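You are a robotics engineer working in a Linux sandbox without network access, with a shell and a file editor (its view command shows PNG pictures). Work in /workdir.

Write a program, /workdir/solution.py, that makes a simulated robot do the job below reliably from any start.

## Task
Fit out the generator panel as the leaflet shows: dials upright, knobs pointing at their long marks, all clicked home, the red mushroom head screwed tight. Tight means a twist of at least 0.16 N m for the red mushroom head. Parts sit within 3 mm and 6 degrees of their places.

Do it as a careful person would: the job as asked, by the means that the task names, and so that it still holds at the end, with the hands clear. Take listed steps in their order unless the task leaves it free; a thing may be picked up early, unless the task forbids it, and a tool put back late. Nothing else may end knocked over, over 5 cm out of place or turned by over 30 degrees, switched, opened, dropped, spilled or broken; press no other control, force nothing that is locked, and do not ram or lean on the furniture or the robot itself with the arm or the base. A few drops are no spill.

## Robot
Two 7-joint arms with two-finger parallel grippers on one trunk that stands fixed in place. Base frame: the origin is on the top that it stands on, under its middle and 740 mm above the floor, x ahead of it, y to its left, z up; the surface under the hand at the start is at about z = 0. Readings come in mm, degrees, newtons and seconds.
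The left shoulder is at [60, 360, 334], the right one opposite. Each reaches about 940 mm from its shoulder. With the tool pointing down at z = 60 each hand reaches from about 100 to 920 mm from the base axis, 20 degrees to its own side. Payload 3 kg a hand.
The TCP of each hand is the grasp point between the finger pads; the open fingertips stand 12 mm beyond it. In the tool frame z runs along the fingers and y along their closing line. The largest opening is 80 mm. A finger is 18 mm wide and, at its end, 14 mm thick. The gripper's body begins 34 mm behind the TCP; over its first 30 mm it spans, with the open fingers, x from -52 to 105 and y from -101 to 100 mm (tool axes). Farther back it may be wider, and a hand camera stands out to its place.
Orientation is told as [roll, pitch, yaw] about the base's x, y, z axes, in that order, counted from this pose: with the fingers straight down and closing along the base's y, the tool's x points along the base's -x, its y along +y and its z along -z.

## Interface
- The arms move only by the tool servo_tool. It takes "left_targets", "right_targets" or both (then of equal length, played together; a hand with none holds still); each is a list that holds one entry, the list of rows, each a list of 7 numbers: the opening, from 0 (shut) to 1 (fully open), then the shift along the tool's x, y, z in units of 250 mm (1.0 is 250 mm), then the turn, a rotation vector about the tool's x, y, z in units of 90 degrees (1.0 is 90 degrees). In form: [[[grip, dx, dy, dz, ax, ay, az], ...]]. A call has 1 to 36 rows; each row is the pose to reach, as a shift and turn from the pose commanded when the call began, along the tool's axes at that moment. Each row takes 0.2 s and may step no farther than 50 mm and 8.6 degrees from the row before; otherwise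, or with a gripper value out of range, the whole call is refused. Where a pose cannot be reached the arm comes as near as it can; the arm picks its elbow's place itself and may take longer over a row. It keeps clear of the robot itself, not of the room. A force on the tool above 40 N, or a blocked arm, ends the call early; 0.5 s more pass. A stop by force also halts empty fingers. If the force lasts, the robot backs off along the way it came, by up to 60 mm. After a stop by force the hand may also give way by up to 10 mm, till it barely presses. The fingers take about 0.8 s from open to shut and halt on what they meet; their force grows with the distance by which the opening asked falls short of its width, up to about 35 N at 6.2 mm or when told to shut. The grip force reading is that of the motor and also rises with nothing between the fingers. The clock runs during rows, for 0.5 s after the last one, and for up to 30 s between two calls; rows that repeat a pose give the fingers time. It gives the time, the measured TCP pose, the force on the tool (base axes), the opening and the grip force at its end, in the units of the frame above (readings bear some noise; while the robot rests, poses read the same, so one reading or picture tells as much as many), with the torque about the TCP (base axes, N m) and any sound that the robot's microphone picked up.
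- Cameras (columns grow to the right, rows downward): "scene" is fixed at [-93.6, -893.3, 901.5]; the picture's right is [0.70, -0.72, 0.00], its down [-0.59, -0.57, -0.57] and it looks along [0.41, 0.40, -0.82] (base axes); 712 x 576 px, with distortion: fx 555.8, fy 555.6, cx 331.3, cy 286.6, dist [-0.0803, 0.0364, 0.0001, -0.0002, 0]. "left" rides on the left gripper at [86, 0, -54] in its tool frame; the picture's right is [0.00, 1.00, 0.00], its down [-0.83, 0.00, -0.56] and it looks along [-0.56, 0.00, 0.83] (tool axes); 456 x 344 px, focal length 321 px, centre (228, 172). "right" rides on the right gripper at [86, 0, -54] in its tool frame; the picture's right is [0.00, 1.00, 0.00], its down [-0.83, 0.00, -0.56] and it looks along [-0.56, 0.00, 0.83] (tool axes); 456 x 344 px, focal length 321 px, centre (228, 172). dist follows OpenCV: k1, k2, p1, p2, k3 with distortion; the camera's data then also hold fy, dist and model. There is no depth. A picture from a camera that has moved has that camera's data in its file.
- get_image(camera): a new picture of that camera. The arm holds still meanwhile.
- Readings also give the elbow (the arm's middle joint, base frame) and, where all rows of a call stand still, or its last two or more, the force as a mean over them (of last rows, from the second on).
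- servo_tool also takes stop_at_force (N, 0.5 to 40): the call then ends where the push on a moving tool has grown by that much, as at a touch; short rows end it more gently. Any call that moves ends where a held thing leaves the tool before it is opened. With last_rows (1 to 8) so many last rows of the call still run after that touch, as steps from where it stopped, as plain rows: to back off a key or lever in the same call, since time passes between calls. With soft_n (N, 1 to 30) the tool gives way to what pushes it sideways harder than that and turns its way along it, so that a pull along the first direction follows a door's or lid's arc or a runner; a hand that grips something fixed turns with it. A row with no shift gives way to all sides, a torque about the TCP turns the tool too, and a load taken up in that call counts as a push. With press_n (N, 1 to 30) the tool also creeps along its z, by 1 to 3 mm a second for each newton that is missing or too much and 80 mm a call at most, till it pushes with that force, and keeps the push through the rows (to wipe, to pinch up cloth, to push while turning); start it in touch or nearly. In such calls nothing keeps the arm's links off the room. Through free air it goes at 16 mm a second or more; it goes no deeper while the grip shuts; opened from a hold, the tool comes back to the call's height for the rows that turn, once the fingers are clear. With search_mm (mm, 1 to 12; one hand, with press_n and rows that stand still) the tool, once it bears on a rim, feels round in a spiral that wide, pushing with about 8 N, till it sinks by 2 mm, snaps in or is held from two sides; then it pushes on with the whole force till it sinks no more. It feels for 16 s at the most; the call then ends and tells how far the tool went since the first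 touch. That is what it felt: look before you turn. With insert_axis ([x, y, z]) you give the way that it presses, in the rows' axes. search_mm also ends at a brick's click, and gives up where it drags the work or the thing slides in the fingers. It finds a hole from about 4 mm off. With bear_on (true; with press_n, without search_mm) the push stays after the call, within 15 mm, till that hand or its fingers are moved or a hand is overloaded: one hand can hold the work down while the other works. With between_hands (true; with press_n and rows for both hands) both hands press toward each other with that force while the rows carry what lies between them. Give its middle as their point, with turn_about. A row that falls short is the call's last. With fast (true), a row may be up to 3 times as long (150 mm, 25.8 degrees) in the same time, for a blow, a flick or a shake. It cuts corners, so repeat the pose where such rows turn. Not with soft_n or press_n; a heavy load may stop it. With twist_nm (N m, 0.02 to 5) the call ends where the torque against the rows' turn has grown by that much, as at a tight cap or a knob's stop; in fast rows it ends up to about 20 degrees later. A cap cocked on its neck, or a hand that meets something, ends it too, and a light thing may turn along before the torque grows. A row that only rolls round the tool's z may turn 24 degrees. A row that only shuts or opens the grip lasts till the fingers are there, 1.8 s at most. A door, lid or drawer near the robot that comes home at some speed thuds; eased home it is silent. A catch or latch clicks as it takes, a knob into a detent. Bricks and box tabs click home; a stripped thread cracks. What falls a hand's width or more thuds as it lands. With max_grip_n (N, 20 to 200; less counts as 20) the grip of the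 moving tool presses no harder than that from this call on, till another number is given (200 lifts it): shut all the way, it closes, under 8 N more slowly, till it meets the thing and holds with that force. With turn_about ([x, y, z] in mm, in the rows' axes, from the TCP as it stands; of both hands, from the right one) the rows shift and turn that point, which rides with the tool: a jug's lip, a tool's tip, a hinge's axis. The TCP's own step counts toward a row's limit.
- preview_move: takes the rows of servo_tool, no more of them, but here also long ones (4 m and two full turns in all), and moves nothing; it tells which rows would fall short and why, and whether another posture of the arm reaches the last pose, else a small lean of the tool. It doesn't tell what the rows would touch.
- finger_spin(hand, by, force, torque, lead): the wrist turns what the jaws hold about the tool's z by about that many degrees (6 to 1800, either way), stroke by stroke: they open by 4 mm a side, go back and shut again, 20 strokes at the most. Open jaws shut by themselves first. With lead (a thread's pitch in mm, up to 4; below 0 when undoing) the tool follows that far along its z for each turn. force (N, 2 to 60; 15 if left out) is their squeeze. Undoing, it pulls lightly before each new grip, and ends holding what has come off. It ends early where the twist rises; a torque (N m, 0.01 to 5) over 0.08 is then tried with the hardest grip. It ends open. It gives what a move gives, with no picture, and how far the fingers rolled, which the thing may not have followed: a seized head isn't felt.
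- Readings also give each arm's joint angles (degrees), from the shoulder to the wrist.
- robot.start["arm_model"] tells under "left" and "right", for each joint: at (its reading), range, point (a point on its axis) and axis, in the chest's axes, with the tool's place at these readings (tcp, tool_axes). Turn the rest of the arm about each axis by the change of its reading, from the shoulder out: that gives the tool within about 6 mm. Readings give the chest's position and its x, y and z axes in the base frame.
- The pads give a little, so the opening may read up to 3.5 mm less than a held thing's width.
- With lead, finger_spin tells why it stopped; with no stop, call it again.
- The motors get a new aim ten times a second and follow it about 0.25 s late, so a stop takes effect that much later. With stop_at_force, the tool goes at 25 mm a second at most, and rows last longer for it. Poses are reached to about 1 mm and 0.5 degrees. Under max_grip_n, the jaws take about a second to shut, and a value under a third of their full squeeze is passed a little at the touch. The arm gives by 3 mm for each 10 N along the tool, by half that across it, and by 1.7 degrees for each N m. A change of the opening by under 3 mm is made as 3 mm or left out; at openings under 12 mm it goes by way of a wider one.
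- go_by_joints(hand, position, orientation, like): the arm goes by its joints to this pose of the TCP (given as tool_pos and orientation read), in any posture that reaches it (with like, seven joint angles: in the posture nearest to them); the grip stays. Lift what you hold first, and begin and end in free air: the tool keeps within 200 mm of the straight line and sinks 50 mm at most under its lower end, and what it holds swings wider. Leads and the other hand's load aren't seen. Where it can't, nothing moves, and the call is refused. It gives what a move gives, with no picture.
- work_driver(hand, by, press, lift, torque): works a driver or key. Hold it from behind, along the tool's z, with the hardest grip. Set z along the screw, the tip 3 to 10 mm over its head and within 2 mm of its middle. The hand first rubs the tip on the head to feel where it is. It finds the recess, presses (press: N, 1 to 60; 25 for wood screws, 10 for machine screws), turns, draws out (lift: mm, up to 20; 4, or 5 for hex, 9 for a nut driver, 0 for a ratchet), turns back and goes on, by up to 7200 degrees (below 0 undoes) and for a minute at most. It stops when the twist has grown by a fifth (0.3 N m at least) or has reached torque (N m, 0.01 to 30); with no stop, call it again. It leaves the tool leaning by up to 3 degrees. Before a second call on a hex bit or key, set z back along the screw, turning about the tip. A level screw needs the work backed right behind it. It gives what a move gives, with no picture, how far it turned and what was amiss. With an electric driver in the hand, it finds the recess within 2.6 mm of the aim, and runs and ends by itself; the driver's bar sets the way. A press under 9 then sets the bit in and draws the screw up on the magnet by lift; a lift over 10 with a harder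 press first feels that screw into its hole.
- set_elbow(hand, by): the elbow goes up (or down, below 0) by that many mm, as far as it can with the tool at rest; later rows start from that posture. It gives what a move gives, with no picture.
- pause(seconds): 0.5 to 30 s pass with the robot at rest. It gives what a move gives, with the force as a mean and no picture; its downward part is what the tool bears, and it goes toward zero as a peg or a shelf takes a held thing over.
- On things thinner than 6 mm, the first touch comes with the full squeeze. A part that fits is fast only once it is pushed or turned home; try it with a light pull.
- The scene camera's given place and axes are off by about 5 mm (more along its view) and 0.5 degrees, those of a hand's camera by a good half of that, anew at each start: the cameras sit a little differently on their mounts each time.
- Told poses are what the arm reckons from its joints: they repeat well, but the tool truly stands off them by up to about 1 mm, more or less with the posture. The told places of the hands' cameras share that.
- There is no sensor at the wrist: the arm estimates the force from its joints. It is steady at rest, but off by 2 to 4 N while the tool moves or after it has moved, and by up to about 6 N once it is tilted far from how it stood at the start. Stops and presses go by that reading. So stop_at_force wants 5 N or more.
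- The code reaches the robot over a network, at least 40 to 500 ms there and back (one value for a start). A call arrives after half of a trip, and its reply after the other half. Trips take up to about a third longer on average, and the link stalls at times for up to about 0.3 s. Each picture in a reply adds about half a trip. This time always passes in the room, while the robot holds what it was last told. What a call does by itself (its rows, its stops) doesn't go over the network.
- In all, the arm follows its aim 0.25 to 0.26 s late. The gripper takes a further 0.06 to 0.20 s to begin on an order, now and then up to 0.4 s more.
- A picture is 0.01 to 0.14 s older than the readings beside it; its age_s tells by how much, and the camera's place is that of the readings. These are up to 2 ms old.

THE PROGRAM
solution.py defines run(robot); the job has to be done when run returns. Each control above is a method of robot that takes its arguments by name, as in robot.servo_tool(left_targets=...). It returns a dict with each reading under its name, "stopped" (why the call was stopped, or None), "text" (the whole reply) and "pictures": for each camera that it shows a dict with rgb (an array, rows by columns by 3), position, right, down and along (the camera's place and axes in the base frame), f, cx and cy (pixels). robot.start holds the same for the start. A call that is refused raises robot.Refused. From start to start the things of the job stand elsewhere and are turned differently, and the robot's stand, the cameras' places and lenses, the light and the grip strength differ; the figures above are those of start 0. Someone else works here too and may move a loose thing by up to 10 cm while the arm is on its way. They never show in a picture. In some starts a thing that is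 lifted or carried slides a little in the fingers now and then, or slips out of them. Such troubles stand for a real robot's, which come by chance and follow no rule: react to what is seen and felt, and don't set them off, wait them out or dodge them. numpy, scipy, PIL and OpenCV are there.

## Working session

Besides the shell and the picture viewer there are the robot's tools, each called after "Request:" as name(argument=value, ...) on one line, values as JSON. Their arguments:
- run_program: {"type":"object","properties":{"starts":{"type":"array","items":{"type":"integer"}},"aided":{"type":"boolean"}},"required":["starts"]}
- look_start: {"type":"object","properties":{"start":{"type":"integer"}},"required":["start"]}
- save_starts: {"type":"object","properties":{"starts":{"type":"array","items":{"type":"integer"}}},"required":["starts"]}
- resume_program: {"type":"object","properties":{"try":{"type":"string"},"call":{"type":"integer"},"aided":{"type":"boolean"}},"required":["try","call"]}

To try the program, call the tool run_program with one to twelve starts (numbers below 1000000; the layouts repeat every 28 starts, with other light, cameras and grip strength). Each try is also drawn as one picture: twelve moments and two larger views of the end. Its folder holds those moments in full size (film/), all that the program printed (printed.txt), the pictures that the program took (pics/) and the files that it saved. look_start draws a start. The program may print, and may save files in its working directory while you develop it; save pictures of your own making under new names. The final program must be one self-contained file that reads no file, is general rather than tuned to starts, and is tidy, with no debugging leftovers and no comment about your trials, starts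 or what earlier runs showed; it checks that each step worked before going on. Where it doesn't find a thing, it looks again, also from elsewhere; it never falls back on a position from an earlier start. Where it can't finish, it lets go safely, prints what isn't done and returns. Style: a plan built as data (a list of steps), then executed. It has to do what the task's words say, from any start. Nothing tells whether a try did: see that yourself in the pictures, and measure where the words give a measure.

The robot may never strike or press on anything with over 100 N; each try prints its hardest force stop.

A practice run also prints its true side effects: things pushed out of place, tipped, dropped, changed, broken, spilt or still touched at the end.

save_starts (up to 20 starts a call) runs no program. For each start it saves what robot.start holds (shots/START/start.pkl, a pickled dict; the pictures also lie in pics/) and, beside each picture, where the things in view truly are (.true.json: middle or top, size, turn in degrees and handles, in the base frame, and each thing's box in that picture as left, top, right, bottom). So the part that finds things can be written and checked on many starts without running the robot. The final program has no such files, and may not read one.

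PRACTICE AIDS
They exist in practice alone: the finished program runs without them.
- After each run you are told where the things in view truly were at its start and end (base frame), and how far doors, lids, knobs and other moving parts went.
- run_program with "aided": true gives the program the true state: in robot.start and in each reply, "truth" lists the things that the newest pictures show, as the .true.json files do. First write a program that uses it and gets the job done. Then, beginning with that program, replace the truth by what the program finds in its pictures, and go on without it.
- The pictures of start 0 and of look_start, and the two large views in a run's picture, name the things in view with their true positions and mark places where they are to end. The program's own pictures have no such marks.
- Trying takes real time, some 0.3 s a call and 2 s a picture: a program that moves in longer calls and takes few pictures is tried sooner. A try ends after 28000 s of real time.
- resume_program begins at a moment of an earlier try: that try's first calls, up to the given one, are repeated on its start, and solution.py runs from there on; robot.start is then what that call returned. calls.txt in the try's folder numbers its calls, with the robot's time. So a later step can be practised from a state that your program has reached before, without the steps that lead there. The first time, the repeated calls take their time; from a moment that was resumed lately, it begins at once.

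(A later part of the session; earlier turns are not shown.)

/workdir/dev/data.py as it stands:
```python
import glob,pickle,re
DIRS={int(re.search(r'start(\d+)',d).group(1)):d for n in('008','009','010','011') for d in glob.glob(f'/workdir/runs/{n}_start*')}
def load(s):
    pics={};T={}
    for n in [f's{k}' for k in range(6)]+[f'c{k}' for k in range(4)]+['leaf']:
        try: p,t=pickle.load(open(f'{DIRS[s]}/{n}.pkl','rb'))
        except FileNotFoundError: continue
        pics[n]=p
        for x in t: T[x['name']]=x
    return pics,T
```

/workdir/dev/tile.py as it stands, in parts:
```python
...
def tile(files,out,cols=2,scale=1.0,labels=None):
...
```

```bash
cd /workdir; cat > dev/kin.py <<'EOF'
import numpy as np,pickle
from scipy.spatial.transform import Rotation as Rot
R0 = np.diag([-1.0, 1.0, -1.0])
def rpy(r, p, y): return Rot.from_euler('xyz', [r, p, y], degrees=True).as_matrix() @ R0
class Kin:
    def __init__(s,start,side):
        m=start['arm_model'][side]
        C=np.array(start['chest axes'],float);o=np.array(start['chest position'],float)
        s.at=np.array(m['at']);s.lo,s.hi=np.array(m['range']).T
        s.point=o+np.array(m['point'])@C;s.axis=np.array(m['axis'])@C
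        s.axis/=np.linalg.norm(s.axis,axis=1)[:,None]
        s.tcp=o+np.array(m['tcp'])@C;s.R=Rot.from_matrix((np.array(m['tool_axes'])@C).T).as_matrix()
    def fk(s,q):
        q=np.atleast_2d(q);n=len(q);R=np.tile(np.eye(3),(n,1,1));t=np.zeros((n,3));P=[];A=[]
        for i in range(7):
            P.append(R@s.point[i]+t);A.append(R@s.axis[i])
            Q=Rot.from_rotvec(np.radians(q[:,i]-s.at[i])[:,None]*s.axis[i]).as_matrix()
            R=R@Q;t=P[-1]-R@s.point[i]
        return R@s.tcp+t,R@s.R,np.stack(P,1),np.stack(A,1)
    def ik(s,p,R,q0,free=(0,1,3,4,5,6),it=40,clip=False):
        q=np.array(np.broadcast_to(q0,(len(p),7)),float);free=list(free)
        for k in range(it):
            t,M,P,A=s.fk(q)
            e=np.c_[p-t,200*Rot.from_matrix(R@M.transpose(0,2,1)).as_rotvec()]
            J=np.concatenate([np.cross(A,t[:,None]-P),200*A],2)[:,free].transpose(0,2,1)
            d=np.degrees((J.transpose(0,2,1)@np.linalg.solve(J@J.transpose(0,2,1)+25*np.eye(6),e[...,None]))[...,0])
            q[:,free]+=d*np.minimum(1,25/(abs(d).max(1,keepdims=True)+1e-9))
            if clip: q=np.clip(q,s.lo+1,s.hi-1)
        return q,np.linalg.norm(e,axis=1)
if __name__=='__main__':
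    S=pickle.load(open('/workdir/shots/1/start.pkl','rb'));K=Kin(S,'right')
    for q in([-22.5,5.1,14.9,166.9,-8.9,8.5,1.1],[-137.4,-4.9,128.1,172.3,40.7,6.1,-50.2],[15.5,17.4,27.4,155.3,-41.1,11.9,68.4]):
        print(K.fk(q)[0].round(1))
    for z in(20,42,66,100,140):
        print('z',z)
        for lean in(0,10,15,20,25,30,35,40):
            r=np.array([120,140,160,180,208,240,265,300,330])
            q,e=K.ik(np.c_[60+r,-360+0*r,z+0*r],np.array([rpy(0,lean,0)]*len(r)),[0,0,0,165,0,15,0])
            print('%3d'%lean,' | '.join('%3d:%4.0f %4.0f %4.0f'%(a,b[1],b[3],b[5]) if c<1 else '%3d:      -       '%a for a,b,c in zip(r,q,e)))
EOF
cd dev; python kin.py
```

```text
[[ 390.9 -389.4   66.1]]
[[ 326.5 -465.    62.3]]
[[292.8 -59.   44.4]]
z 20
  0 120:  30  192  -42 | 140:  24  191  -35 | 160:  20  189  -29 | 180:  17  187  -24 | 208:  15  183  -18 | 240:  14  179  -13 | 265:  14  175   -9 | 300:  15  170   -5 | 330:  17  165   -2
 10 120:  13  191  -14 | 140:  11  189  -10 | 160:  10  186   -6 | 180:  10  183   -3 | 208:  10  179    1 | 240:  11  174    5 | 265:  12  170    8 | 300:  14  164   12 | 330:  16  159   15
 15 120:   9  189   -3 | 140:   8  187    0 | 160:   8  184    3 | 180:   8  181    6 | 208:   9  176    9 | 240:  11  171   13 | 265:  12  167   16 | 300:  14  161   19 | 330:  17  156   22
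 20 120:   7  187    6 | 140:   7  184    9 | 160:   7  181   12 | 180:   8  178   14 | 208:   9  173   17 | 240:  11  168   20 | 265:  13  164   23 | 300:  15  158   26 | 330:  18  153   29
 25 120:   7  184   14 | 140:   7  181   17 | 160:   8  178   19 | 180:   9  175   21 | 208:  10  170   24 | 240:  12  165   27 | 265:  14  161   30 | 300:  17  155   33 | 330:  19  150   36
 30 120:   8  181   21 | 140:   9  178   23 | 160:   9  175   26 | 180:  10  172   28 | 208:  12  167   31 | 240:  14  162   34 | 265:  16  157   37 | 300:  19  151   40 | 330:  21  146   43
 35 120:  10  178   28 | 140:  10  175   30 | 160:  11  171   32 | 180:  12  168   34 | 208:  14  164   37 | 240:  16  158   41 | 265:  18  154   43 | 300:  21  148   46 | 330:  23  142   49
 40 120:  12  174   34 | 140:  13  171   36 | 160:  14  168   38 | 180:  15  165   40 | 208:  16  160   43 | 240:  19  155   47 | 265:  21  150   49 | 300:  23  144   53 | 330:  26  138   56
z 42
  0 120:  13  197  -30 | 140:   9  195  -23 | 160:   6  192  -19 | 180:   5  190  -15 | 208:   5  186  -11 | 240:   6  181   -7 | 265:   7  177   -4 | 300:   9  171   -0 | 330:  11  166    3
 10 120:  -3  195   -2 | 140:  -3  192    1 | 160:  -2  189    3 | 180:  -1  185    5 | 208:   1  181    8 | 240:   4  176   11 | 265:   6  172   13 | 300:   8  166   16 | 330:  11  161   19
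 15 120:  -5  192    8 | 140:  -4  189   10 | 160:  -2  186   11 | 180:  -1  183   13 | 208:   1  178   16 | 240:   4  173   18 | 265:   6  169   20 | 300:   9  163   23 | 330:  12  157   26
 20 120:  -5  189   16 | 140:  -3  186   17 | 160:  -2  183   19 | 180:   0  180   20 | 208:   2  175   23 | 240:   5  170   25 | 265:   7  165   27 | 300:  10  159   30 | 330:  13  154   33
 25 120:  -3  186   22 | 140:  -2  183   24 | 160:  -0  180   25 | 180:   2  176   27 | 208:   4  172   29 | 240:   7  166   32 | 265:   9  162   34 | 300:  12  156   37 | 330:  15  150   40
 30 120:  -1  183   28 | 140:   0  180   30 | 160:   2  176   32 | 180:   4  173   33 | 208:   6  168   36 | 240:   9  163   38 | 265:  11  159   40 | 300:  14  152   43 | 330:  17  147   46
 35 120:   2  179   34 | 140:   3  176   36 | 160:   5  173   37 | 180:   6  170   39 | 208:   9  165   42 | 240:  11  159   44 | 265:  14  155   46 | 300:  17  149   50 | 330:  20  143   52
 40 120:   5  176   39 | 140:   6  173   41 | 160:   8  169   43 | 180:   9  166   45 | 208:  11  161   47 | 240:  14  156   50 | 265:  16  151   52 | 300:  19  145   56 | 330:  22  139   58
z 66
  0 120: -25  204    1 | 140: -17  200   -3 | 160: -13  196   -3 | 180: -11  193   -2 | 208:  -7  188   -1 | 240:  -4  183    1 | 265:  -2  178    3 | 300:   2  173    6 | 330:   5  168    8
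 10 120: -26  198   18 | 140: -20  194   16 | 160: -16  191   15 | 180: -12  187   15 | 208:  -8  182   16 | 240:  -4  177   17 | 265:  -2  173   19 | 300:   2  167   21 | 330:   5  161   23
 15 120: -23  195   23 | 140: -18  191   22 | 160: -14  188   22 | 180: -11  184   22 | 208:  -7  179   23 | 240:  -3  174   24 | 265:  -0  170   26 | 300:   4  163   28 | 330:   7  158   30
 20 120: -19  191   28 | 140: -15  188   27 | 160: -12  184   28 | 180:  -9  181   28 | 208:  -5  176   29 | 240:  -1  171   31 | 265:   1  166   32 | 300:   5  160   35 | 330:   8  155   37
 25 120: -15  188   33 | 140: -12  184   33 | 160:  -9  181   33 | 180:  -6  178   34 | 208:  -3  173   35 | 240:   1  167   37 | 265:   4  163   39 | 300:   7  157   41 | 330:  11  151   43
 30 120: -11  184   37 | 140:  -9  181   38 | 160:  -6  178   38 | 180:  -4  174   39 | 208:  -0  169   41 | 240:   3  164   43 | 265:   6  159   45 | 300:  10  153   47 | 330:  13  148   50
 35 120:  -7  181   42 | 140:  -5  178   42 | 160:  -3  174   44 | 180:  -0  171   45 | 208:   3  166   47 | 240:   6  160   49 | 265:   9  156   51 | 300:  12  149   53 | 330:  16  144   56
 40 120:  -3  177   46 | 140:  -1  174   47 | 160:   1  171   48 | 180:   3  167   50 | 208:   6  162   52 | 240:   9  157   54 | 265:  12  152   56 | 300:  15  146   59 | 330:  18  140   62
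z 100
  0 120:      -        | 140:      -        | 160: -50  201   30 | 180: -36  196   20 | 208: -26  190   16 | 240: -18  184   14 | 265: -14  180   14 | 300:  -8  174   14 | 330:  -4  169   15
 10 120: -69  203   57 | 140: -47  197   40 | 160: -36  193   34 | 180: -29  189   30 | 208: -22  184   28 | 240: -15  178   27 | 265: -11  174   28 | 300:  -6  167   29 | 330:  -2  162   30
 15 120: -50  197   48 | 140: -39  193   41 | 160: -31  189   37 | 180: -25  185   35 | 208: -19  180   34 | 240: -13  175   34 | 265:  -9  170   34 | 300:  -4  164   35 | 330:  -0  159   36
 20 120: -40  193   47 | 140: -32  189   43 | 160: -26  185   41 | 180: -22  182   40 | 208: -16  177   39 | 240: -11  171   39 | 265:  -7  167   40 | 300:  -2  161   41 | 330:   2  155   43
 25 120: -32  189   48 | 140: -26  185   46 | 160: -22  182   45 | 180: -18  178   44 | 208: -13  173   44 | 240:  -8  168   45 | 265:  -4  163   46 | 300:   1  157   47 | 330:   4  152   49
 30 120: -26  186   50 | 140: -21  182   49 | 160: -17  178   49 | 180: -14  175   49 | 208:  -9  170   49 | 240:  -4  164   50 | 265:  -1  160   51 | 300:   3  154   53 | 330:   7  148   55
 35 120: -20  182   53 | 140: -16  178   53 | 160: -13  175   53 | 180: -10  171   53 | 208:  -5  167   54 | 240:  -1  161   55 | 265:   2  156   57 | 300:   6  150   59 | 330:  10  144   61
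 40 120: -15  179   56 | 140: -11  175   56 | 160:  -8  172   57 | 180:  -6  168   58 | 208:  -2  163   59 | 240:   2  157   60 | 265:   5  153   62 | 300:  10  146   64 | 330:  13  141   66
z 140
  0 120:      -        | 140:      -        | 160: -87  202   65 | 180: -63  196   46 | 208: -46  191   35 | 240: -34  185   29 | 265: -27  180   27 | 300: -19  174   25 | 330: -14  169   25
 10 120: -96  202   84 | 140: -70  196   64 | 160: -56  192   54 | 180: -46  188   48 | 208: -36  183   43 | 240: -27  178   40 | 265: -22  173   38 | 300: -15  167   38 | 330: -10  162   38
 15 120: -72  196   71 | 140: -58  192   61 | 160: -48  188   54 | 180: -40  185   50 | 208: -32  180   47 | 240: -24  174   44 | 265: -19  170   44 | 300: -12  164   44 | 330:  -8  159   44
 20 120: -59  192   67 | 140: -49  188   60 | 160: -41  185   56 | 180: -34  181   53 | 208: -27  176   51 | 240: -20  171   49 | 265: -16  167   49 | 300: -10  160   49 | 330:  -5  155   50
 25 120: -49  189   65 | 140: -41  185   61 | 160: -35  181   58 | 180: -29  178   56 | 208: -23  173   55 | 240: -17  168   54 | 265: -12  163   54 | 300:  -7  157   55 | 330:  -2  151   56
 30 120: -41  185   66 | 140: -34  182   63 | 160: -29  178   61 | 180: -24  175   60 | 208: -19  170   59 | 240: -13  164   59 | 265:  -9  160   59 | 300:  -3  153   60 | 330:   1  148   61
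 35 120: -34  182   67 | 140: -28  178   65 | 160: -24  175   64 | 180: -19  171   63 | 208: -14  166   63 | 240:  -9  161   63 | 265:  -5  156   64 | 300:  -0  150   65 | 330:   4  144   67
 40 120: -27  179   69 | 140: -23  175   68 | 160: -19  172   67 | 180: -15  168   67 | 208: -10  163   67 | 240:  -5  157   68 | 265:  -2  153   69 | 300:   3  146   70 | 330:   7  141   72
```

```bash
cd /workdir; cat > dev/base.py <<'EOF'
import time, pickle, re
import numpy as np
import cv2
from scipy.spatial.transform import Rotation as Rot
np.set_printoptions(precision=1,suppress=True)
R0 = np.diag([-1.0, 1.0, -1.0])
def rpy(r, p, y):
    return Rot.from_euler('xyz', [r, p, y], degrees=True).as_matrix() @ R0
def to_rpy(R):
    return Rot.from_matrix(R @ R0).as_euler('xyz', degrees=True)
class Arm:
    def __init__(s, robot, side):
        s.robot, s.side = robot, side
        s.take(robot.start); s.grip = min(1,s.width/80)
    def take(s, r):
        s.r = r
        s.p = np.array(r[s.side+'_tool_pos'], float)
        s.R = rpy(*r[s.side+'_orientation'])
        s.width = r[s.side+'_gripper_width']
        s.q = r[s.side+'_joint angles']
        s.F = np.array(r[s.side+'_contact_force'])
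        return r
    def rows(s, p, R, grip=None, step=45, n=None, hold=0):
        g = s.grip if grip is None else grip
        d = s.R.T @ (np.array(p, float) - s.p)
        w = Rot.from_matrix(s.R.T @ R).as_rotvec(degrees=True)
        n = n or max(1, int(np.ceil(max(np.linalg.norm(d)/step, np.linalg.norm(w)/8))))
        rows=[[g, *(d*k/n/250), *(w*k/n/90)] for k in range(1, n+1)]
        return [[float(x) for x in r] for r in rows+[rows[-1]]*hold]
    def log(s,tag):
        r=s.r;h=re.findall(r'heard: [^\n]*',r['text'])
        print(tag,'->', s.p, np.array(r[s.side+'_orientation']), 'q',np.round(s.q).astype(int),'F', s.F,'w', s.width, (r['stopped'] or '')[:70], h or '')
    def go(s, p=None, R=None, grip=None, step=45, n=None, hold=0, quiet=False, **kw):
        p = s.p if p is None else p; R = s.R if R is None else R
        rows = s.rows(p, R, grip, step, n, hold)
        if grip is not None: s.grip = grip
        r = s.take(s.robot.servo_tool(**{s.side+'_targets': [rows]}, **kw))
        if not quiet: s.log('%s %s'%(np.round(p,1),kw or ''))
        return r
    def look(s, name=None):
        r = s.robot.get_image(camera=s.side)
        pic=r['pictures'][s.side]
        if name: pickle.dump((pic,r.get('truth'),s.p,s.R),open(name+'.pkl','wb'))
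        return pic
CAM=np.array([86,0,-54.0]); CAX=np.array([[0,1,0],[-.8267,0,-.5627],[-.5627,0,.8267]])
def view_pose(target, dist, pitch, yaw, roll=0):
    R=rpy(roll,pitch,yaw)
    c=np.array(target,float)-dist*(R@CAX[2])
    return c-R@CAM, R
EOF
cat > dev/exp.py <<'EOF'
def say(r):
    t=r['text']
    keep=[l for l in t.split('\n') if not any(l.startswith(k) for k in('left_','right_','chest','t:','right joints','left joints'))]
    print('   TEXT:',' | '.join(keep)[:600])
def tr(a,name,tag=None):
    r=a.robot.get_image(camera=a.side)
    if tag: pickle.dump((r['pictures'][a.side],r.get('truth'),a.p,a.R),open(tag+'.pkl','wb'))
    for x in r['truth']:
        if x['name']==name: print('   TRUTH',x['centre'],'yaw',x['yaw'],'tilt',x['tilt'],x['foot_top_z'])
def park(robot):
    L=Arm(robot,'left');L.go([L.p[0],L.p[1],480],quiet=True);L.go([450,250,480],quiet=True)
def low(lean): return 12*np.cos(np.radians(lean))+9*np.sin(np.radians(lean))
EOF
cat dev/base.py dev/exp.py > solution.py; cat >> solution.py <<'EOF'
def run(robot):
    park(robot)
    a=Arm(robot,'right')
    a.go([400,-350,250],rpy(0,10,0),quiet=True)
    def job(name,tag,xy,yaw,ztip,hole,w,depth,lean,rim=50,push=22):
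        print('==',name)
        zg=ztip+low(lean)
        a.go([*xy,150],rpy(0,lean,yaw),grip=min(1,(w+16)/80),hold=1,quiet=True)
        a.go([*xy,zg+45],rpy(0,lean,yaw),hold=1,quiet=True)
        tr(a,name,tag+'0')
        a.go([*xy,zg],rpy(0,lean,yaw),hold=1)
        a.go([*xy,zg],rpy(0,lean,yaw),hold=1)
        a.go(grip=0,n=1)
        tr(a,name,tag+'1')
        a.go([*xy,150],hold=0,quiet=True)
        a.go([*hole,150],rpy(0,lean,0),quiet=True)
        for k in range(3): a.go([*hole,rim+zg+4],rpy(0,lean,0),hold=1)
        tr(a,name,tag+'2')
        a.go(a.p-[0,0,rim-50+depth],step=2.5,stop_at_force=6)
        tr(a,name,tag+'3')
        a.go([*a.p[:2],50+zg-depth-7],step=.7,stop_at_force=push) if a.p[2]-(50+zg-depth-7)<25 else 0
        tr(a,name,tag+'4')
        a.go(grip=(w+8)/80,n=1)
        a.go([*hole,130])
        tr(a,name,tag+'5')
    job('square green pushbutton','btn',(346,-571),-15,27,(268,-234),28,24,28)
    job('black pointer knob','knob',(168,-144),-35,5,(268,-408),25,0,28,rim=66)
    job('yellow stop collar','col',(423,-148),0,2.5,(390,-462),48,0,0,rim=76,push=10)
EOF
```

```text
(no output)
```

Request:
run_program(starts=[1], aided=true)

```text
start 1: the program ran to its end; ended at 61 s after 62 calls; force stops 0; side effects: none; picture: runs/013_start1/film.png
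truly, at the start (base frame, mm): yellow stop collar middle [423.0, -148.0, 5.0], turned -76.0 degrees; black panel meter middle [188.0, -56.0, 21.0], turned -83.0 degrees; grey panel meter middle [455.0, -31.0, 21.0], turned -86.0 degrees; white panel meter middle [292.0, -60.0, 21.0], turned -76.0 degrees; white pilot lamp middle [368.0, -622.0, 19.0], turned -105.0 degrees; yellow pilot lamp middle [176.0, -455.0, 19.0], turned -76.0 degrees; green pilot lamp middle [243.0, -592.0, 19.0], turned -77.0 degrees; blue pilot lamp middle [418.0, -582.0, 19.0], turned -104.0 degrees; red pilot lamp middle [300.0, -643.0, 19.0], turned -91.0 degrees; square green pushbutton middle [346.0, -571.0, 19.0], turned -105.0 degrees; square red pushbutton middle [421.0, -652.0, 19.0], turned -76.0 degrees; square black pushbutton middle [178.0, -509.0, 19.0], turned -53.0 degrees; black pointer knob middle [168.0, -144.0, 10.0], turned -125.0 degrees; blue pointer knob middle [116.0, -229.0, 10.0], turned -65.0 degrees; red mushroom head middle [358.0, -106.0, 13.0], turned -89.0 degrees; leaflet middle [584.0, -394.0, 133.0], turned -89.0 degrees
truly, at the end (base frame, mm): yellow stop collar middle [423.0, -148.0, 5.0], turned -76.0 degrees; black panel meter middle [188.0, -56.0, 21.0], turned -83.0 degrees; grey panel meter middle [455.0, -31.0, 21.0], turned -86.0 degrees; white pilot lamp middle [368.0, -622.0, 19.0], turned -105.0 degrees; yellow pilot lamp middle [176.0, -455.0, 19.0], turned -76.0 degrees; green pilot lamp middle [243.0, -592.0, 19.0], turned -77.0 degrees; blue pilot lamp middle [418.0, -582.0, 19.0], turned -104.0 degrees; red pilot lamp middle [300.0, -643.0, 19.0], turned -91.0 degrees; square green pushbutton middle [268.0, -234.0, 46.0], turned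 -91.0 degrees; square red pushbutton middle [421.0, -652.0, 19.0], turned -76.0 degrees; square black pushbutton middle [178.0, -509.0, 19.0], turned -53.0 degrees; black pointer knob middle [214.0, -264.0, 10.0], turned -109.0 degrees; blue pointer knob middle [116.0, -229.0, 10.0], turned -65.0 degrees; red mushroom head middle [358.0, -106.0, 13.0], turned -89.0 degrees; leaflet middle [584.0, -394.0, 133.0], turned -89.0 degrees; teal caddy middle [333.0, 125.0, 14.0], turned -90.0 degrees
  TRUTH [215.0, -263.0, 77.0] yaw -109.0 tilt 1 [67.0, 86.0]
[ 215.4 -262.2   71. ] {'stop_at_force': 6} -> [ 215.4 -262.6   81.6] [ -0.4  28.  -19.2] q [-46 -74  94 172  83 100 -18] F [-0.3 -0.1 -1.1] w 24.5  
   TRUTH [214.0, -263.0, 71.0] yaw -109.0 tilt 1 [62.0, 81.0]
[ 215.4 -262.6   62.8] {'stop_at_force': 22} -> [ 215.4 -262.6   81.6] [ -0.4  28.  -19.2] q [-46 -74  94 172  83 100 -18] F [-0.3 -0.1 -1.1] w 24.5  
   TRUTH [214.0, -263.0, 71.0] yaw -109.0 tilt 1 [62.0, 81.0]
[ 215.4 -262.6   81.6]  -> [ 215.4 -262.6   81.6] [ -0.4  28.  -19.2] q [-46 -74  94 172  83 100 -18] F [-0.3 -0.1 -1. ] w 32.5  
[ 268 -408  130]  -> [ 215.4 -262.6   81.6] [ -0.4  28.  -19.2] q [-46 -74  94 172  83 100 -18] F [-0.4 -0.1 -1. ] w 32.5  
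   TRUTH [214.0, -264.0, 10.0] yaw -109.0 tilt 0 [0.0, 19.0]
== yellow stop collar
   TRUTH [423.0, -148.0, 5.0] yaw -76.0 tilt 0 [0.0, 9.0]
[ 423.  -148.    14.5]  -> [ 215.3 -262.6   81.5] [ -0.4  28.  -19.2] q [-46 -74  94 172  83 100 -18] F [-0.4 -0.2 -1. ] w 63.5  
[ 423.  -148.    14.5]  -> [ 215.4 -262.6   81.5] [ -0.4  28.  -19.2] q [-46 -74  94 172  83 100 -18] F [-0.4 -0.1 -0.9] w 63.5  
[ 215.4 -262.6   81.5]  -> [ 215.3 -262.6   81.5] [ -0.4  28.  -19.3] q [-46 -74  94 172  83 100 -18] F [-0.3 -0.1 -1. ] w 0.0  
   TRUTH [423.0, -148.0, 5.0] yaw -76.0 tilt 0 [0.0, 9.0]
[ 390.  -462.    94.5]  -> [ 215.3 -262.6   81.5] [ -0.4  28.  -19.3] q [-46 -74  94 172  83 100 -18] F [-0.3 -0.1 -0.9] w 0.0  
[ 390.  -462.    94.5]  -> [ 215.3 -262.6   81.5] [ -0.4  28.  -19.3] q [-46 -74  94 172  83 100 -18] F [-0.3 -0.1 -1. ] w 0.0  
[ 390.  -462.    94.5]  -> [ 215.3 -262.6   81.5] [ -0.4  28.  -19.3] q [-46 -74  94 172  83 100 -18] F [-0.4 -0.1 -0.9] w 0.0  
   TRUTH [423.0, -148.0, 5.0] yaw -76.0 tilt 0 [0.0, 9.0]
[ 215.3 -262.6   55.5] {'stop_at_force': 6} -> [ 215.3 -262.6   81.5] [ -0.4  28.  -19.3] q [-46 -74  94 172  83 100 -18] F [-0.3 -0.1 -1. ] w 0.0  
   TRUTH [423.0, -148.0, 5.0] yaw -76.0 tilt 0 [0.0, 9.0]
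[ 215.3 -262.6   57.5] {'stop_at_force': 10} -> [ 215.3 -262.6   81.5] [ -0.4  28.  -19.3] q [-46 -74  94 172  83 100 -18] F [-0.4 -0.1 -1. ] w 0.0  
   TRUTH [423.0, -148.0, 5.0] yaw -76.0 tilt 0 [0.0, 9.0]
[ 215.3 -262.6   81.5]  -> [ 215.3 -262.6   81.5] [ -0.4  28.  -19.3] q [-46 -74  94 172  83 100 -18] F [-0.3 -0.1 -1. ] w 56.3  
[ 390 -462  130]  -> [ 215.3 -262.6   81.5] [ -0.4  28.  -19.3] q [-46 -74  94 172  83 100 -18] F [-0.3 -0.1 -1. ] w 56.3  
   TRUTH [423.0, -148.0, 5.0] yaw -76.0 tilt 0 [0.0, 9.0]
```

```bash
cd /workdir; head -38 runs/013_start1/printed.txt | cut -c1-260
```

```text
== square green pushbutton
   TRUTH [346.0, -571.0, 19.0] yaw -105.0 tilt 0 [0.0, 38.0]
[ 346.  -571.    41.8]  -> [ 346.4 -571.4   42.5] [  0.   27.8 -14.7] q [-35  18   2 144 -13  45  -7] F [-0.6  0.5 -2.5] w 44.0  
[ 346.  -571.    41.8]  -> [ 345.3 -571.    42. ] [  0.   27.8 -15.2] q [-35  18   2 145 -13  44  -7] F [-0.3  0.2 -2.5] w 44.0  
[ 345.3 -571.    42. ]  -> [ 345.5 -571.    42.1] [  0.   27.8 -15.2] q [-35  18   2 145 -13  44  -7] F [-0.3  0.2 -2.4] w 27.0  
   TRUTH [346.0, -572.0, 19.0] yaw -105.0 tilt 0 [0.0, 38.0]
[ 268.  -234.    95.8]  -> [ 269.2 -234.1   96.1] [ 0.2 28.   0.1] q [ -3  -6  30 166  21  47   8] F [ 0.1  0.3 -1.9] w 27.0  
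[ 268.  -234.    95.8]  -> [ 268.1 -233.7   96.2] [ 0.2 28.   0.1] q [ -3  -6  30 166  21  47   8] F [ 0.5  0.4 -2.1] w 27.0  
[ 268.  -234.    95.8]  -> [ 268.1 -233.6   96. ] [-0.3 28.1 -0.2] q [ -3  -6  30 166  20  47   8] F [ 0.5  0.8 -1.9] w 27.0  
   TRUTH [269.0, -234.0, 73.0] yaw -90.0 tilt 0 [54.0, 92.0]
[ 268.1 -233.6   72. ] {'stop_at_force': 6} -> [ 267.7 -233.8   90. ] [-0.3 28.1 -0.2] q [ -4  -4  30 166  20  45   9] F [ 1.2  0.4 -1.4] w 27.0 stopped in row 5 (right hand): the force on the tool changed by as muc 
   TRUTH [269.0, -234.0, 67.0] yaw -90.0 tilt 0 [48.0, 86.0]
   TRUTH [269.0, -234.0, 67.0] yaw -90.0 tilt 0 [48.0, 86.0]
[ 267.7 -233.8   90. ]  -> [ 267.6 -234.2   90. ] [-0.3 28.2 -0.2] q [ -4  -4  30 166  20  45   9] F [ 1.1  0.  -2.4] w 36.2  
[ 268 -234  130]  -> [ 268.3 -234.4  129.8] [-0.3 28.  -0.2] q [ -2 -15  29 166  22  55   7] F [ 0.4  0.3 -3.1] w 36.2  
   TRUTH [268.0, -234.0, 46.0] yaw -91.0 tilt 0 [27.0, 65.0]
== black pointer knob
   TRUTH [168.0, -144.0, 10.0] yaw -125.0 tilt 0 [0.0, 19.0]
[ 168.  -144.    19.8]  -> [ 167.8 -143.4   20.3] [  0.   28.3 -34.8] q [-31 -61 110 170 111  85  13] F [-0.4  1.4 -2. ] w 41.1  
[ 168.  -144.    19.8]  -> [ 167.9 -143.5   20.1] [  0.   28.2 -34.9] q [-31 -61 110 170 111  85  13] F [-0.4  1.5 -1.8] w 41.1  
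[ 167.9 -143.5   20.1]  -> [ 167.8 -144.6   20.1] [  0.2  27.7 -34.7] q [-30 -60 110 170 111  84  13] F [-0.5  1.4 -2.2] w 24.5  
   TRUTH [167.0, -145.0, 10.0] yaw -125.0 tilt 0 [0.0, 19.0]
[ 268.  -408.    89.8]  -> [ 177.3 -158.8   84.6] [ -0.2  28.1 -32.5] q [-22 -51  87 174  90  78  15] F [ 0.   1.9 -3. ] w 24.5  
[ 268.  -408.    89.8]  -> [ 215.6 -262.1   87. ] [ -0.4  27.9 -19.2] q [-45 -73  92 172  81  99 -17] F [-0.6  0.9 -1.1] w 24.5  
[ 268.  -408.    89.8]  -> [ 215.4 -262.2   87. ] [ -0.4  28.  -19.2] q [-45 -73  92 172  81  99 -18] F [-0.5  0.8 -1.1] w 24.5  
   TRUTH [215.0, -263.0, 77.0] yaw -109.0 tilt 1 [67.0, 86.0]
[ 215.4 -262.2   71. ] {'stop_at_force': 6} -> [ 215.4 -262.6   81.6] [ -0.4  28.  -19.2] q [-46 -74  94 172  83 100 -18] F [-0.3 -0.1 -1.1] w 24.5  
   TRUTH [214.0, -263.0, 71.0] yaw -109.0 tilt 1 [62.0, 81.0]
[ 215.4 -262.6   62.8] {'stop_at_force': 22} -> [ 215.4 -262.6   81.6] [ -0.4  28.  -19.2] q [-46 -74  94 172  83 100 -18] F [-0.3 -0.1 -1.1] w 24.5  
   TRUTH [214.0, -263.0, 71.0] yaw -109.0 tilt 1 [62.0, 81.0]
[ 215.4 -262.6   81.6]  -> [ 215.4 -262.6   81.6] [ -0.4  28.  -19.2] q [-46 -74  94 172  83 100 -18] F [-0.3 -0.1 -1. ] w 32.5  
[ 268 -408  130]  -> [ 215.4 -262.6   81.6] [ -0.4  28.  -19.2] q [-46 -74  94 172  83 100 -18] F [-0.4 -0.1 -1. ] w 32.5  
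   TRUTH [214.0, -264.0, 10.0] yaw -109.0 tilt 0 [0.0, 19.0]
== yellow stop collar
   TRUTH [423.0, -148.0, 5.0] yaw -76.0 tilt 0 [0.0, 9.0]
[ 423.  -148.    14.5]  -> [ 215.3 -262.6   81.5] [ -0.4  28.  -19.2] q [-46 -74  94 172  83 100 -18] F [-0.4 -0.2 -1. ] w 63.5  
[ 423.  -148.    14.5]  -> [ 215.4 -262.6   81.5] [ -0.4  28.  -19.2] q [-46 -74  94 172  83 100 -18] F [-0.4 -0.1 -0.9] w 63.5  
[ 215.4 -262.6   81.5]  -> [ 215.3 -262.6   81.5] [ -0.4  28.  -19.3] q [-46 -74  94 172  83 100 -18] F [-0.3 -0.1 -1. ] w 0.0  
```

```bash
cd /workdir
python - <<'EOF'
import sys;sys.path.insert(0,'dev')
from data import load
import numpy as np
for s in range(28):
    p,T=load(s);py=round((T['yellow stop collar']['centre'][1]-215+50)/100)*100-50
    o=''
    for n in('black pointer knob','blue pointer knob','yellow stop collar','red mushroom head'):
        c=T[n]['centre'];o+=' | %4d %4d r%3d az%3d yaw%4d'%(c[0],c[1],np.hypot(c[0]-60,c[1]+360),np.degrees(np.arctan2(c[1]+360,c[0]-60)),T[n]['yaw']+90)
    print(s,py,o)
EOF
sed -n '/^class Kin/,/^if __name__/p' dev/kin.py | head -n -1 > dev/kinc.py
cat >> dev/exp.py <<'EOF'
def jump(a,p,R,q3=0):
    K=Kin(a.robot.start,a.side);az=np.degrees(np.arctan2(p[1]+360,p[0]-60))
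    q,e=K.ik(np.array([p],float),R[None],[az,0,q3,150,0,40,az-to_rpy(R)[2]])
    t=time.time();t0=a.r['t']
    a.take(a.robot.go_by_joints(hand=a.side,position=[float(x) for x in p],orientation=[float(x) for x in to_rpy(R)],like=[float(x) for x in q[0]]))
    a.log('jump %s like %s sim %.1f real %.1f'%(np.round(p),np.round(q[0]).astype(int),a.r['t']-t0,time.time()-t))
EOF
```

```text
0 -450  |  298 -246 r263 az 25 yaw  14 |  183 -294 r139 az 28 yaw   4 |  492 -219 r454 az 18 yaw -15 |  363 -208 r338 az 26 yaw  -7
1 -350  |  168 -144 r241 az 63 yaw -35 |  116 -229 r142 az 66 yaw  25 |  423 -148 r420 az 30 yaw  14 |  358 -106 r391 az 40 yaw   1
2 -450  |  322 -247 r285 az 23 yaw  17 |  159 -266 r136 az 43 yaw -26 |  445 -238 r403 az 17 yaw   8 |  377 -250 r335 az 19 yaw   4
3 -350  |  185 -216 r190 az 49 yaw  12 |  317  -71 r386 az 48 yaw  20 |  433 -156 r425 az 28 yaw -11 |  354 -135 r370 az 37 yaw -11
4 -350  |  200 -208 r206 az 47 yaw -27 |  308 -135 r334 az 42 yaw  34 |  441 -115 r452 az 32 yaw -13 |  367 -138 r378 az 35 yaw  -6
5 -350  |  168 -232 r167 az 49 yaw  32 |  294  -79 r365 az 50 yaw  -9 |  487 -153 r474 az 25 yaw -14 |  370 -139 r380 az 35 yaw  -6
6 -350  |  167 -239 r161 az 48 yaw -27 |  156 -148 r232 az 65 yaw -16 |  446 -126 r451 az 31 yaw   1 |  357 -127 r377 az 38 yaw   3
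7 -450  |  321 -217 r297 az 28 yaw  -6 |  170 -253 r153 az 44 yaw -36 |  441 -235 r400 az 18 yaw   1 |  380 -242 r341 az 20 yaw   2
8 -450  |  184 -264 r156 az 37 yaw -25 |  260 -182 r267 az 41 yaw  18 |  447 -242 r404 az 16 yaw   5 |  358 -246 r319 az 20 yaw -22
9 -350  |  194 -246 r175 az 40 yaw -12 |  205 -135 r267 az 57 yaw -29 |  480 -139 r474 az 27 yaw  18 |  354 -136 r369 az 37 yaw  -2
10 -450  |  292 -218 r272 az 31 yaw  -6 |  207 -231 r195 az 41 yaw  -5 |  444 -257 r397 az 15 yaw   7 |  351 -215 r325 az 26 yaw  -9
11 -450  |  320 -241 r285 az 24 yaw  -5 |  219 -216 r214 az 42 yaw -18 |  440 -256 r393 az 15 yaw   3 |  377 -267 r330 az 16 yaw   2
12 -450  |  307 -225 r281 az 28 yaw -34 |  177 -341 r118 az  9 yaw   6 |  460 -227 r421 az 18 yaw  -6 |  369 -228 r336 az 23 yaw  10
13 -450  |  296 -212 r278 az 32 yaw -33 |  191 -219 r192 az 47 yaw -25 |  494 -243 r449 az 15 yaw   2 |  366 -240 r328 az 21 yaw  -7
14 -350  |  191 -238 r179 az 42 yaw   6 |  188 -132 r261 az 60 yaw  -4 |  465 -136 r462 az 28 yaw  -6 |  372 -131 r387 az 36 yaw   4
15 -450  |  301 -230 r273 az 28 yaw  10 |  288 -179 r291 az 38 yaw -11 |  439 -263 r391 az 14 yaw -19 |  366 -245 r326 az 20 yaw  18
16 -250  |  197 -111 r284 az 61 yaw -15 |  190  -58 r328 az 66 yaw -21 |  433  -49 r485 az 39 yaw   0 |  364  -26 r451 az 47 yaw -19
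17 -450  |  304 -220 r281 az 29 yaw   0 |  243 -230 r224 az 35 yaw -18 |  441 -234 r401 az 18 yaw   5 |  374 -223 r342 az 23 yaw  15
18 -350  |  186 -262 r159 az 37 yaw -36 |  174 -138 r249 az 62 yaw -18 |  433 -147 r429 az 29 yaw  -2 |  368 -137 r380 az 35 yaw   6
19 -450  |  290 -225 r266 az 30 yaw -14 |  241 -207 r237 az 40 yaw  -3 |  447 -236 r406 az 17 yaw  22 |  371 -232 r336 az 22 yaw   3
20 -350  |  314 -143 r334 az 40 yaw   8 |  105 -195 r171 az 74 yaw -34 |  481 -112 r488 az 30 yaw -20 |  378 -130 r392 az 35 yaw  -3
21 -450  |  191 -297 r145 az 25 yaw  20 |  284 -264 r243 az 23 yaw  -6 |  448 -256 r401 az 15 yaw  -3 |  352 -199 r333 az 28 yaw  -9
22 -450  |  287 -223 r265 az 31 yaw -13 |  183 -294 r139 az 28 yaw -24 |  487 -239 r443 az 15 yaw   6 |  364 -238 r327 az 21 yaw   0
23 -450  |  311 -200 r297 az 32 yaw   5 |  238 -234 r218 az 35 yaw  28 |  421 -256 r375 az 16 yaw  -1 |  470 -362 r410 az  0 yaw   6
24 -450  |  296 -245 r262 az 25 yaw   2 |  181 -216 r188 az 49 yaw  21 |  443 -227 r405 az 19 yaw   2 |  377 -246 r336 az 19 yaw  -8
25 -350  |  295 -114 r340 az 46 yaw  15 |  115 -215 r155 az 69 yaw  22 |  451 -124 r456 az 31 yaw -12 |  366 -134 r380 az 36 yaw  14
26 -350  |  193 -256 r168 az 38 yaw   1 |  252  -83 r337 az 55 yaw -17 |  481 -140 r475 az 27 yaw   1 |  364 -136 r377 az 36 yaw   6
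27 -450  |  182 -275 r148 az 34 yaw  -8 |  278 -252 r243 az 26 yaw  17 |  445 -255 r399 az 15 yaw   2 |  357 -228 r325 az 23 yaw   4
```

```bash
cd /workdir; python - <<'EOF'
import sys;sys.path.insert(0,'dev')
from data import load
p,T=load(25)
for k,v in T.items(): print(k,v['centre'],v['yaw'])
EOF
cat dev/base.py dev/kinc.py dev/exp.py > solution.py; cat >> solution.py <<'EOF'
def run(robot):
    park(robot)
    a=Arm(robot,'right')
    def job(name,tag,xy,yaw,ztip,hole,w,lean,rim,push,end,yaw2=0):
        print('==',name)
        zg=ztip+low(lean)
        jump(a,[*xy,170],rpy(0,lean,yaw))
        a.go([*xy,zg+45],rpy(0,lean,yaw),grip=min(1,(w+16)/80),hold=1,quiet=True)
        tr(a,name,tag+'0')
        a.go([*xy,zg],rpy(0,lean,yaw),hold=1)
        a.go(grip=0,n=1)
        tr(a,name,tag+'1')
        a.go([*xy,170],hold=0,quiet=True)
        jump(a,[*hole,170],rpy(0,lean,yaw2))
        for k in range(2): a.go([*hole,rim+zg+4],rpy(0,lean,yaw2),hold=1)
        tr(a,name,tag+'2')
        a.go([*a.p[:2],zg+end],step=1.2,stop_at_force=7)
        tr(a,name,tag+'3')
        if push:
            a.go(a.p-[0,0,12],step=.7,stop_at_force=push)
            tr(a,name,tag+'4')
    def off(name,tag,w):
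        a.go(grip=(w+8)/80,n=1)
        a.go([*a.p[:2],170])
        tr(a,name,tag+'5')
    job('black pointer knob','knob',(295,-114),15,5,(268,-408),25,28,66,22,48)
    off('black pointer knob','knob',25)
    job('yellow stop collar','col',(451,-124),-80,2.5,(390,-462),48,0,76,0,48)
    off('yellow stop collar','col',48)
    job('red mushroom head','mush',(366,-134),-60,8,(390,-462),40,0,76,0,55)
    r=robot.finger_spin(hand='right',by=720,lead=1.25,force=20,torque=0.2);a.take(r);a.log('spin');say(r)
    tr(a,'red mushroom head','mush6')
EOF
```

```text
yellow stop collar [451.0, -124.0, 5.0] -102.0
grey panel meter [421.0, -31.0, 21.0] -90.0
white panel meter [296.0, -45.0, 21.0] -94.0
white pilot lamp [449.0, -644.0, 19.0] -120.0
yellow pilot lamp [345.0, -614.0, 19.0] -100.0
green pilot lamp [242.0, -613.0, 19.0] -124.0
blue pilot lamp [449.0, -565.0, 19.0] -54.0
red pilot lamp [237.0, -548.0, 19.0] -75.0
square green pushbutton [371.0, -563.0, 19.0] -74.0
square red pushbutton [517.0, -627.0, 19.0] -81.0
square black pushbutton [134.0, -549.0, 19.0] -115.0
black pointer knob [295.0, -114.0, 10.0] -75.0
red mushroom head [366.0, -134.0, 13.0] -76.0
swab tube [433.0, 280.0, 40.0] -90.0
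small spray bottle [366.0, 280.0, 50.0] -90.0
leaflet [610.0, -327.0, 133.0] -95.0
black panel meter [153.0, -104.0, 21.0] -71.0
blue pointer knob [115.0, -215.0, 10.0] -68.0
teal caddy [333.0, 125.0, 14.0] -90.0
```

Request:
run_program(starts=[25], aided=true)

```text
start 25: the program ran to its end; ended at 141 s after 51 calls; force stops 1, the hardest at 40 N; side effects: none; picture: runs/014_start25/film.png
truly, at the start (base frame, mm): yellow stop collar middle [451.0, -124.0, 5.0], turned -102.0 degrees; grey panel meter middle [421.0, -31.0, 21.0], turned -90.0 degrees; white panel meter middle [296.0, -45.0, 21.0], turned -94.0 degrees; white pilot lamp middle [449.0, -644.0, 19.0], turned -120.0 degrees; yellow pilot lamp middle [345.0, -614.0, 19.0], turned -100.0 degrees; green pilot lamp middle [242.0, -613.0, 19.0], turned -124.0 degrees; blue pilot lamp middle [449.0, -565.0, 19.0], turned -54.0 degrees; red pilot lamp middle [237.0, -548.0, 19.0], turned -75.0 degrees; square green pushbutton middle [371.0, -563.0, 19.0], turned -74.0 degrees; square red pushbutton middle [517.0, -627.0, 19.0], turned -81.0 degrees; square black pushbutton middle [134.0, -549.0, 19.0], turned -115.0 degrees; black pointer knob middle [295.0, -114.0, 10.0], turned -75.0 degrees; red mushroom head middle [366.0, -134.0, 13.0], turned -76.0 degrees; leaflet middle [610.0, -327.0, 133.0], turned -95.0 degrees; teal caddy middle [333.0, 125.0, 14.0], turned -90.0 degrees
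truly, at the end (base frame, mm): yellow stop collar middle [390.0, -462.0, 55.0], turned -22.0 degrees; grey panel meter middle [421.0, -31.0, 21.0], turned -90.0 degrees; white panel meter middle [296.0, -45.0, 21.0], turned -94.0 degrees; white pilot lamp middle [449.0, -644.0, 19.0], turned -120.0 degrees; yellow pilot lamp middle [345.0, -614.0, 19.0], turned -100.0 degrees; green pilot lamp middle [242.0, -613.0, 19.0], turned -124.0 degrees; blue pilot lamp middle [449.0, -565.0, 19.0], turned -54.0 degrees; red pilot lamp middle [237.0, -548.0, 19.0], turned -75.0 degrees; square green pushbutton middle [371.0, -563.0, 19.0], turned -74.0 degrees; square red pushbutton middle [517.0, -627.0, 19.0], turned -81.0 degrees; square black pushbutton middle [134.0, -549.0, 19.0], turned -115.0 degrees; black pointer knob middle [268.0, -408.0, 60.0], turned -90.0 degrees; red mushroom head middle [390.0, -462.0, 80.0], turned -16.0 degrees; leaflet middle [610.0, -327.0, 133.0], turned -95.0 degrees; swab tube middle [433.0, 280.0, 40.0], turned -90.0 degrees; small spray bottle middle [366.0, 280.0, 50.0], turned -90.0 degrees
  
[ 390.  -462.    94.5]  -> [ 389.9 -462.2   94.4] [-0.1 -0.2  0.1] q [-16  -1  -2 166   0  15 -17] F [-1.5 -0.5  1. ] w 46.8  
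[ 390.  -462.    94.5]  -> [ 389.9 -462.2   94.3] [-0.1 -0.2  0.1] q [-16  -1  -2 166   0  15 -17] F [-1.4 -0.5  1. ] w 46.8  
   TRUTH [390.0, -462.0, 84.0] yaw -22.0 tilt 1 [79.0, 89.0]
[ 389.9 -462.2   62.5] {'stop_at_force': 7} -> [ 390.  -462.2   64.8] [-0.1 -0.2  0.1] q [-16   6  -1 165   1   8 -18] F [-0.7 -0.7  0.3] w 46.8 stopped in row 27 (right hand): the force on the tool changed by as mu 
   TRUTH [390.0, -462.0, 55.0] yaw -22.0 tilt 0 [50.0, 59.0]
[ 390.  -462.2   64.8]  -> [ 390.  -462.2   64.8] [-0.1 -0.2  0.1] q [-16   6  -1 165   1   8 -18] F [-0.8 -0.7  0. ] w 55.6  
[ 390.  -462.2  170. ]  -> [ 389.7 -461.8  169.6] [-0.1 -0.2  0.1] q [-15 -17  -2 166  -1  31 -16] F [-0.4 -0.7 -0.9] w 55.6  
   TRUTH [390.0, -462.0, 55.0] yaw -22.0 tilt 0 [50.0, 59.0]
== red mushroom head
jump [ 366 -134  170] like [ 36 -11   0 159   0  32  96] sim 4.5 real 4.4 -> [ 365.9 -133.6  170. ] [ -0.2  -0.2 -60. ] q [ 34 -11   3 159   1  32  96] F [-2.2 -1.1 -2.4] w 55.6  
   TRUTH [366.0, -134.0, 13.0] yaw -76.0 tilt 0 [0.0, 26.0]
[ 366. -134.   20.]  -> [ 366.5 -133.9   19.9] [  0.2   0.  -59.9] q [ 35  20   1 156  -4   4 100] F [-2.3 -2.1  0.2] w 55.6  
[ 366.5 -133.9   19.9]  -> [ 366.4 -133.8   19.8] [  0.1   0.3 -60.2] q [ 34  20   2 156  -4   4  99] F [-2.1 -2.   0.7] w 39.0  
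   TRUTH [366.0, -133.0, 13.0] yaw -76.0 tilt 0 [0.0, 26.0]
jump [ 390 -462  170] like [-17 -17   0 166   0  32 -17] sim 3.8 real 6.6 -> [ 390.  -462.3  169.7] [ 0.  -0.2  0. ] q [-16 -17  -1 166  -1  31 -17] F [-0.9 -0.1 -0.5] w 39.0  
[ 390. -462.  100.]  -> [ 389.7 -461.   100.2] [0.1 0.2 0. ] q [-16  -2  -2 166   0  16 -17] F [-0.5 -1.1 -0.6] w 39.0  
[ 390. -462.  100.]  -> [ 389.7 -462.5  100.1] [0.1 0.2 0. ] q [-16  -2  -2 166   0  16 -17] F [-0.7 -1.1  0.2] w 39.0  
   TRUTH [389.0, -463.0, 93.0] yaw -16.0 tilt 0 [80.0, 106.0]
[ 389.7 -462.5   75. ] {'stop_at_force': 7} -> [ 390.3 -462.8   93.4] [ 0.1  0.2 -0.1] q [-16   0  -2 166   0  15 -17] F [-0.7 -0.7  0.5] w 39.0 stopped in row 7 (right hand): the force on the tool changed by as muc 
   TRUTH [390.0, -463.0, 86.0] yaw -16.0 tilt 0 [73.0, 99.0]
spin -> [ 390.4 -461.9   90.9] [ 0.3  0.1 -0.2] q [-12   0  -5 166   1  15 -18] F [ 1.2 -1.4 -2. ] w 59.8  
   TEXT: stops so far: 1, the hardest at 40 N | fingers rolled: 720.0 | strokes: 6
   TRUTH [390.0, -462.0, 80.0] yaw -16.0 tilt 0 [67.0, 93.0]
```

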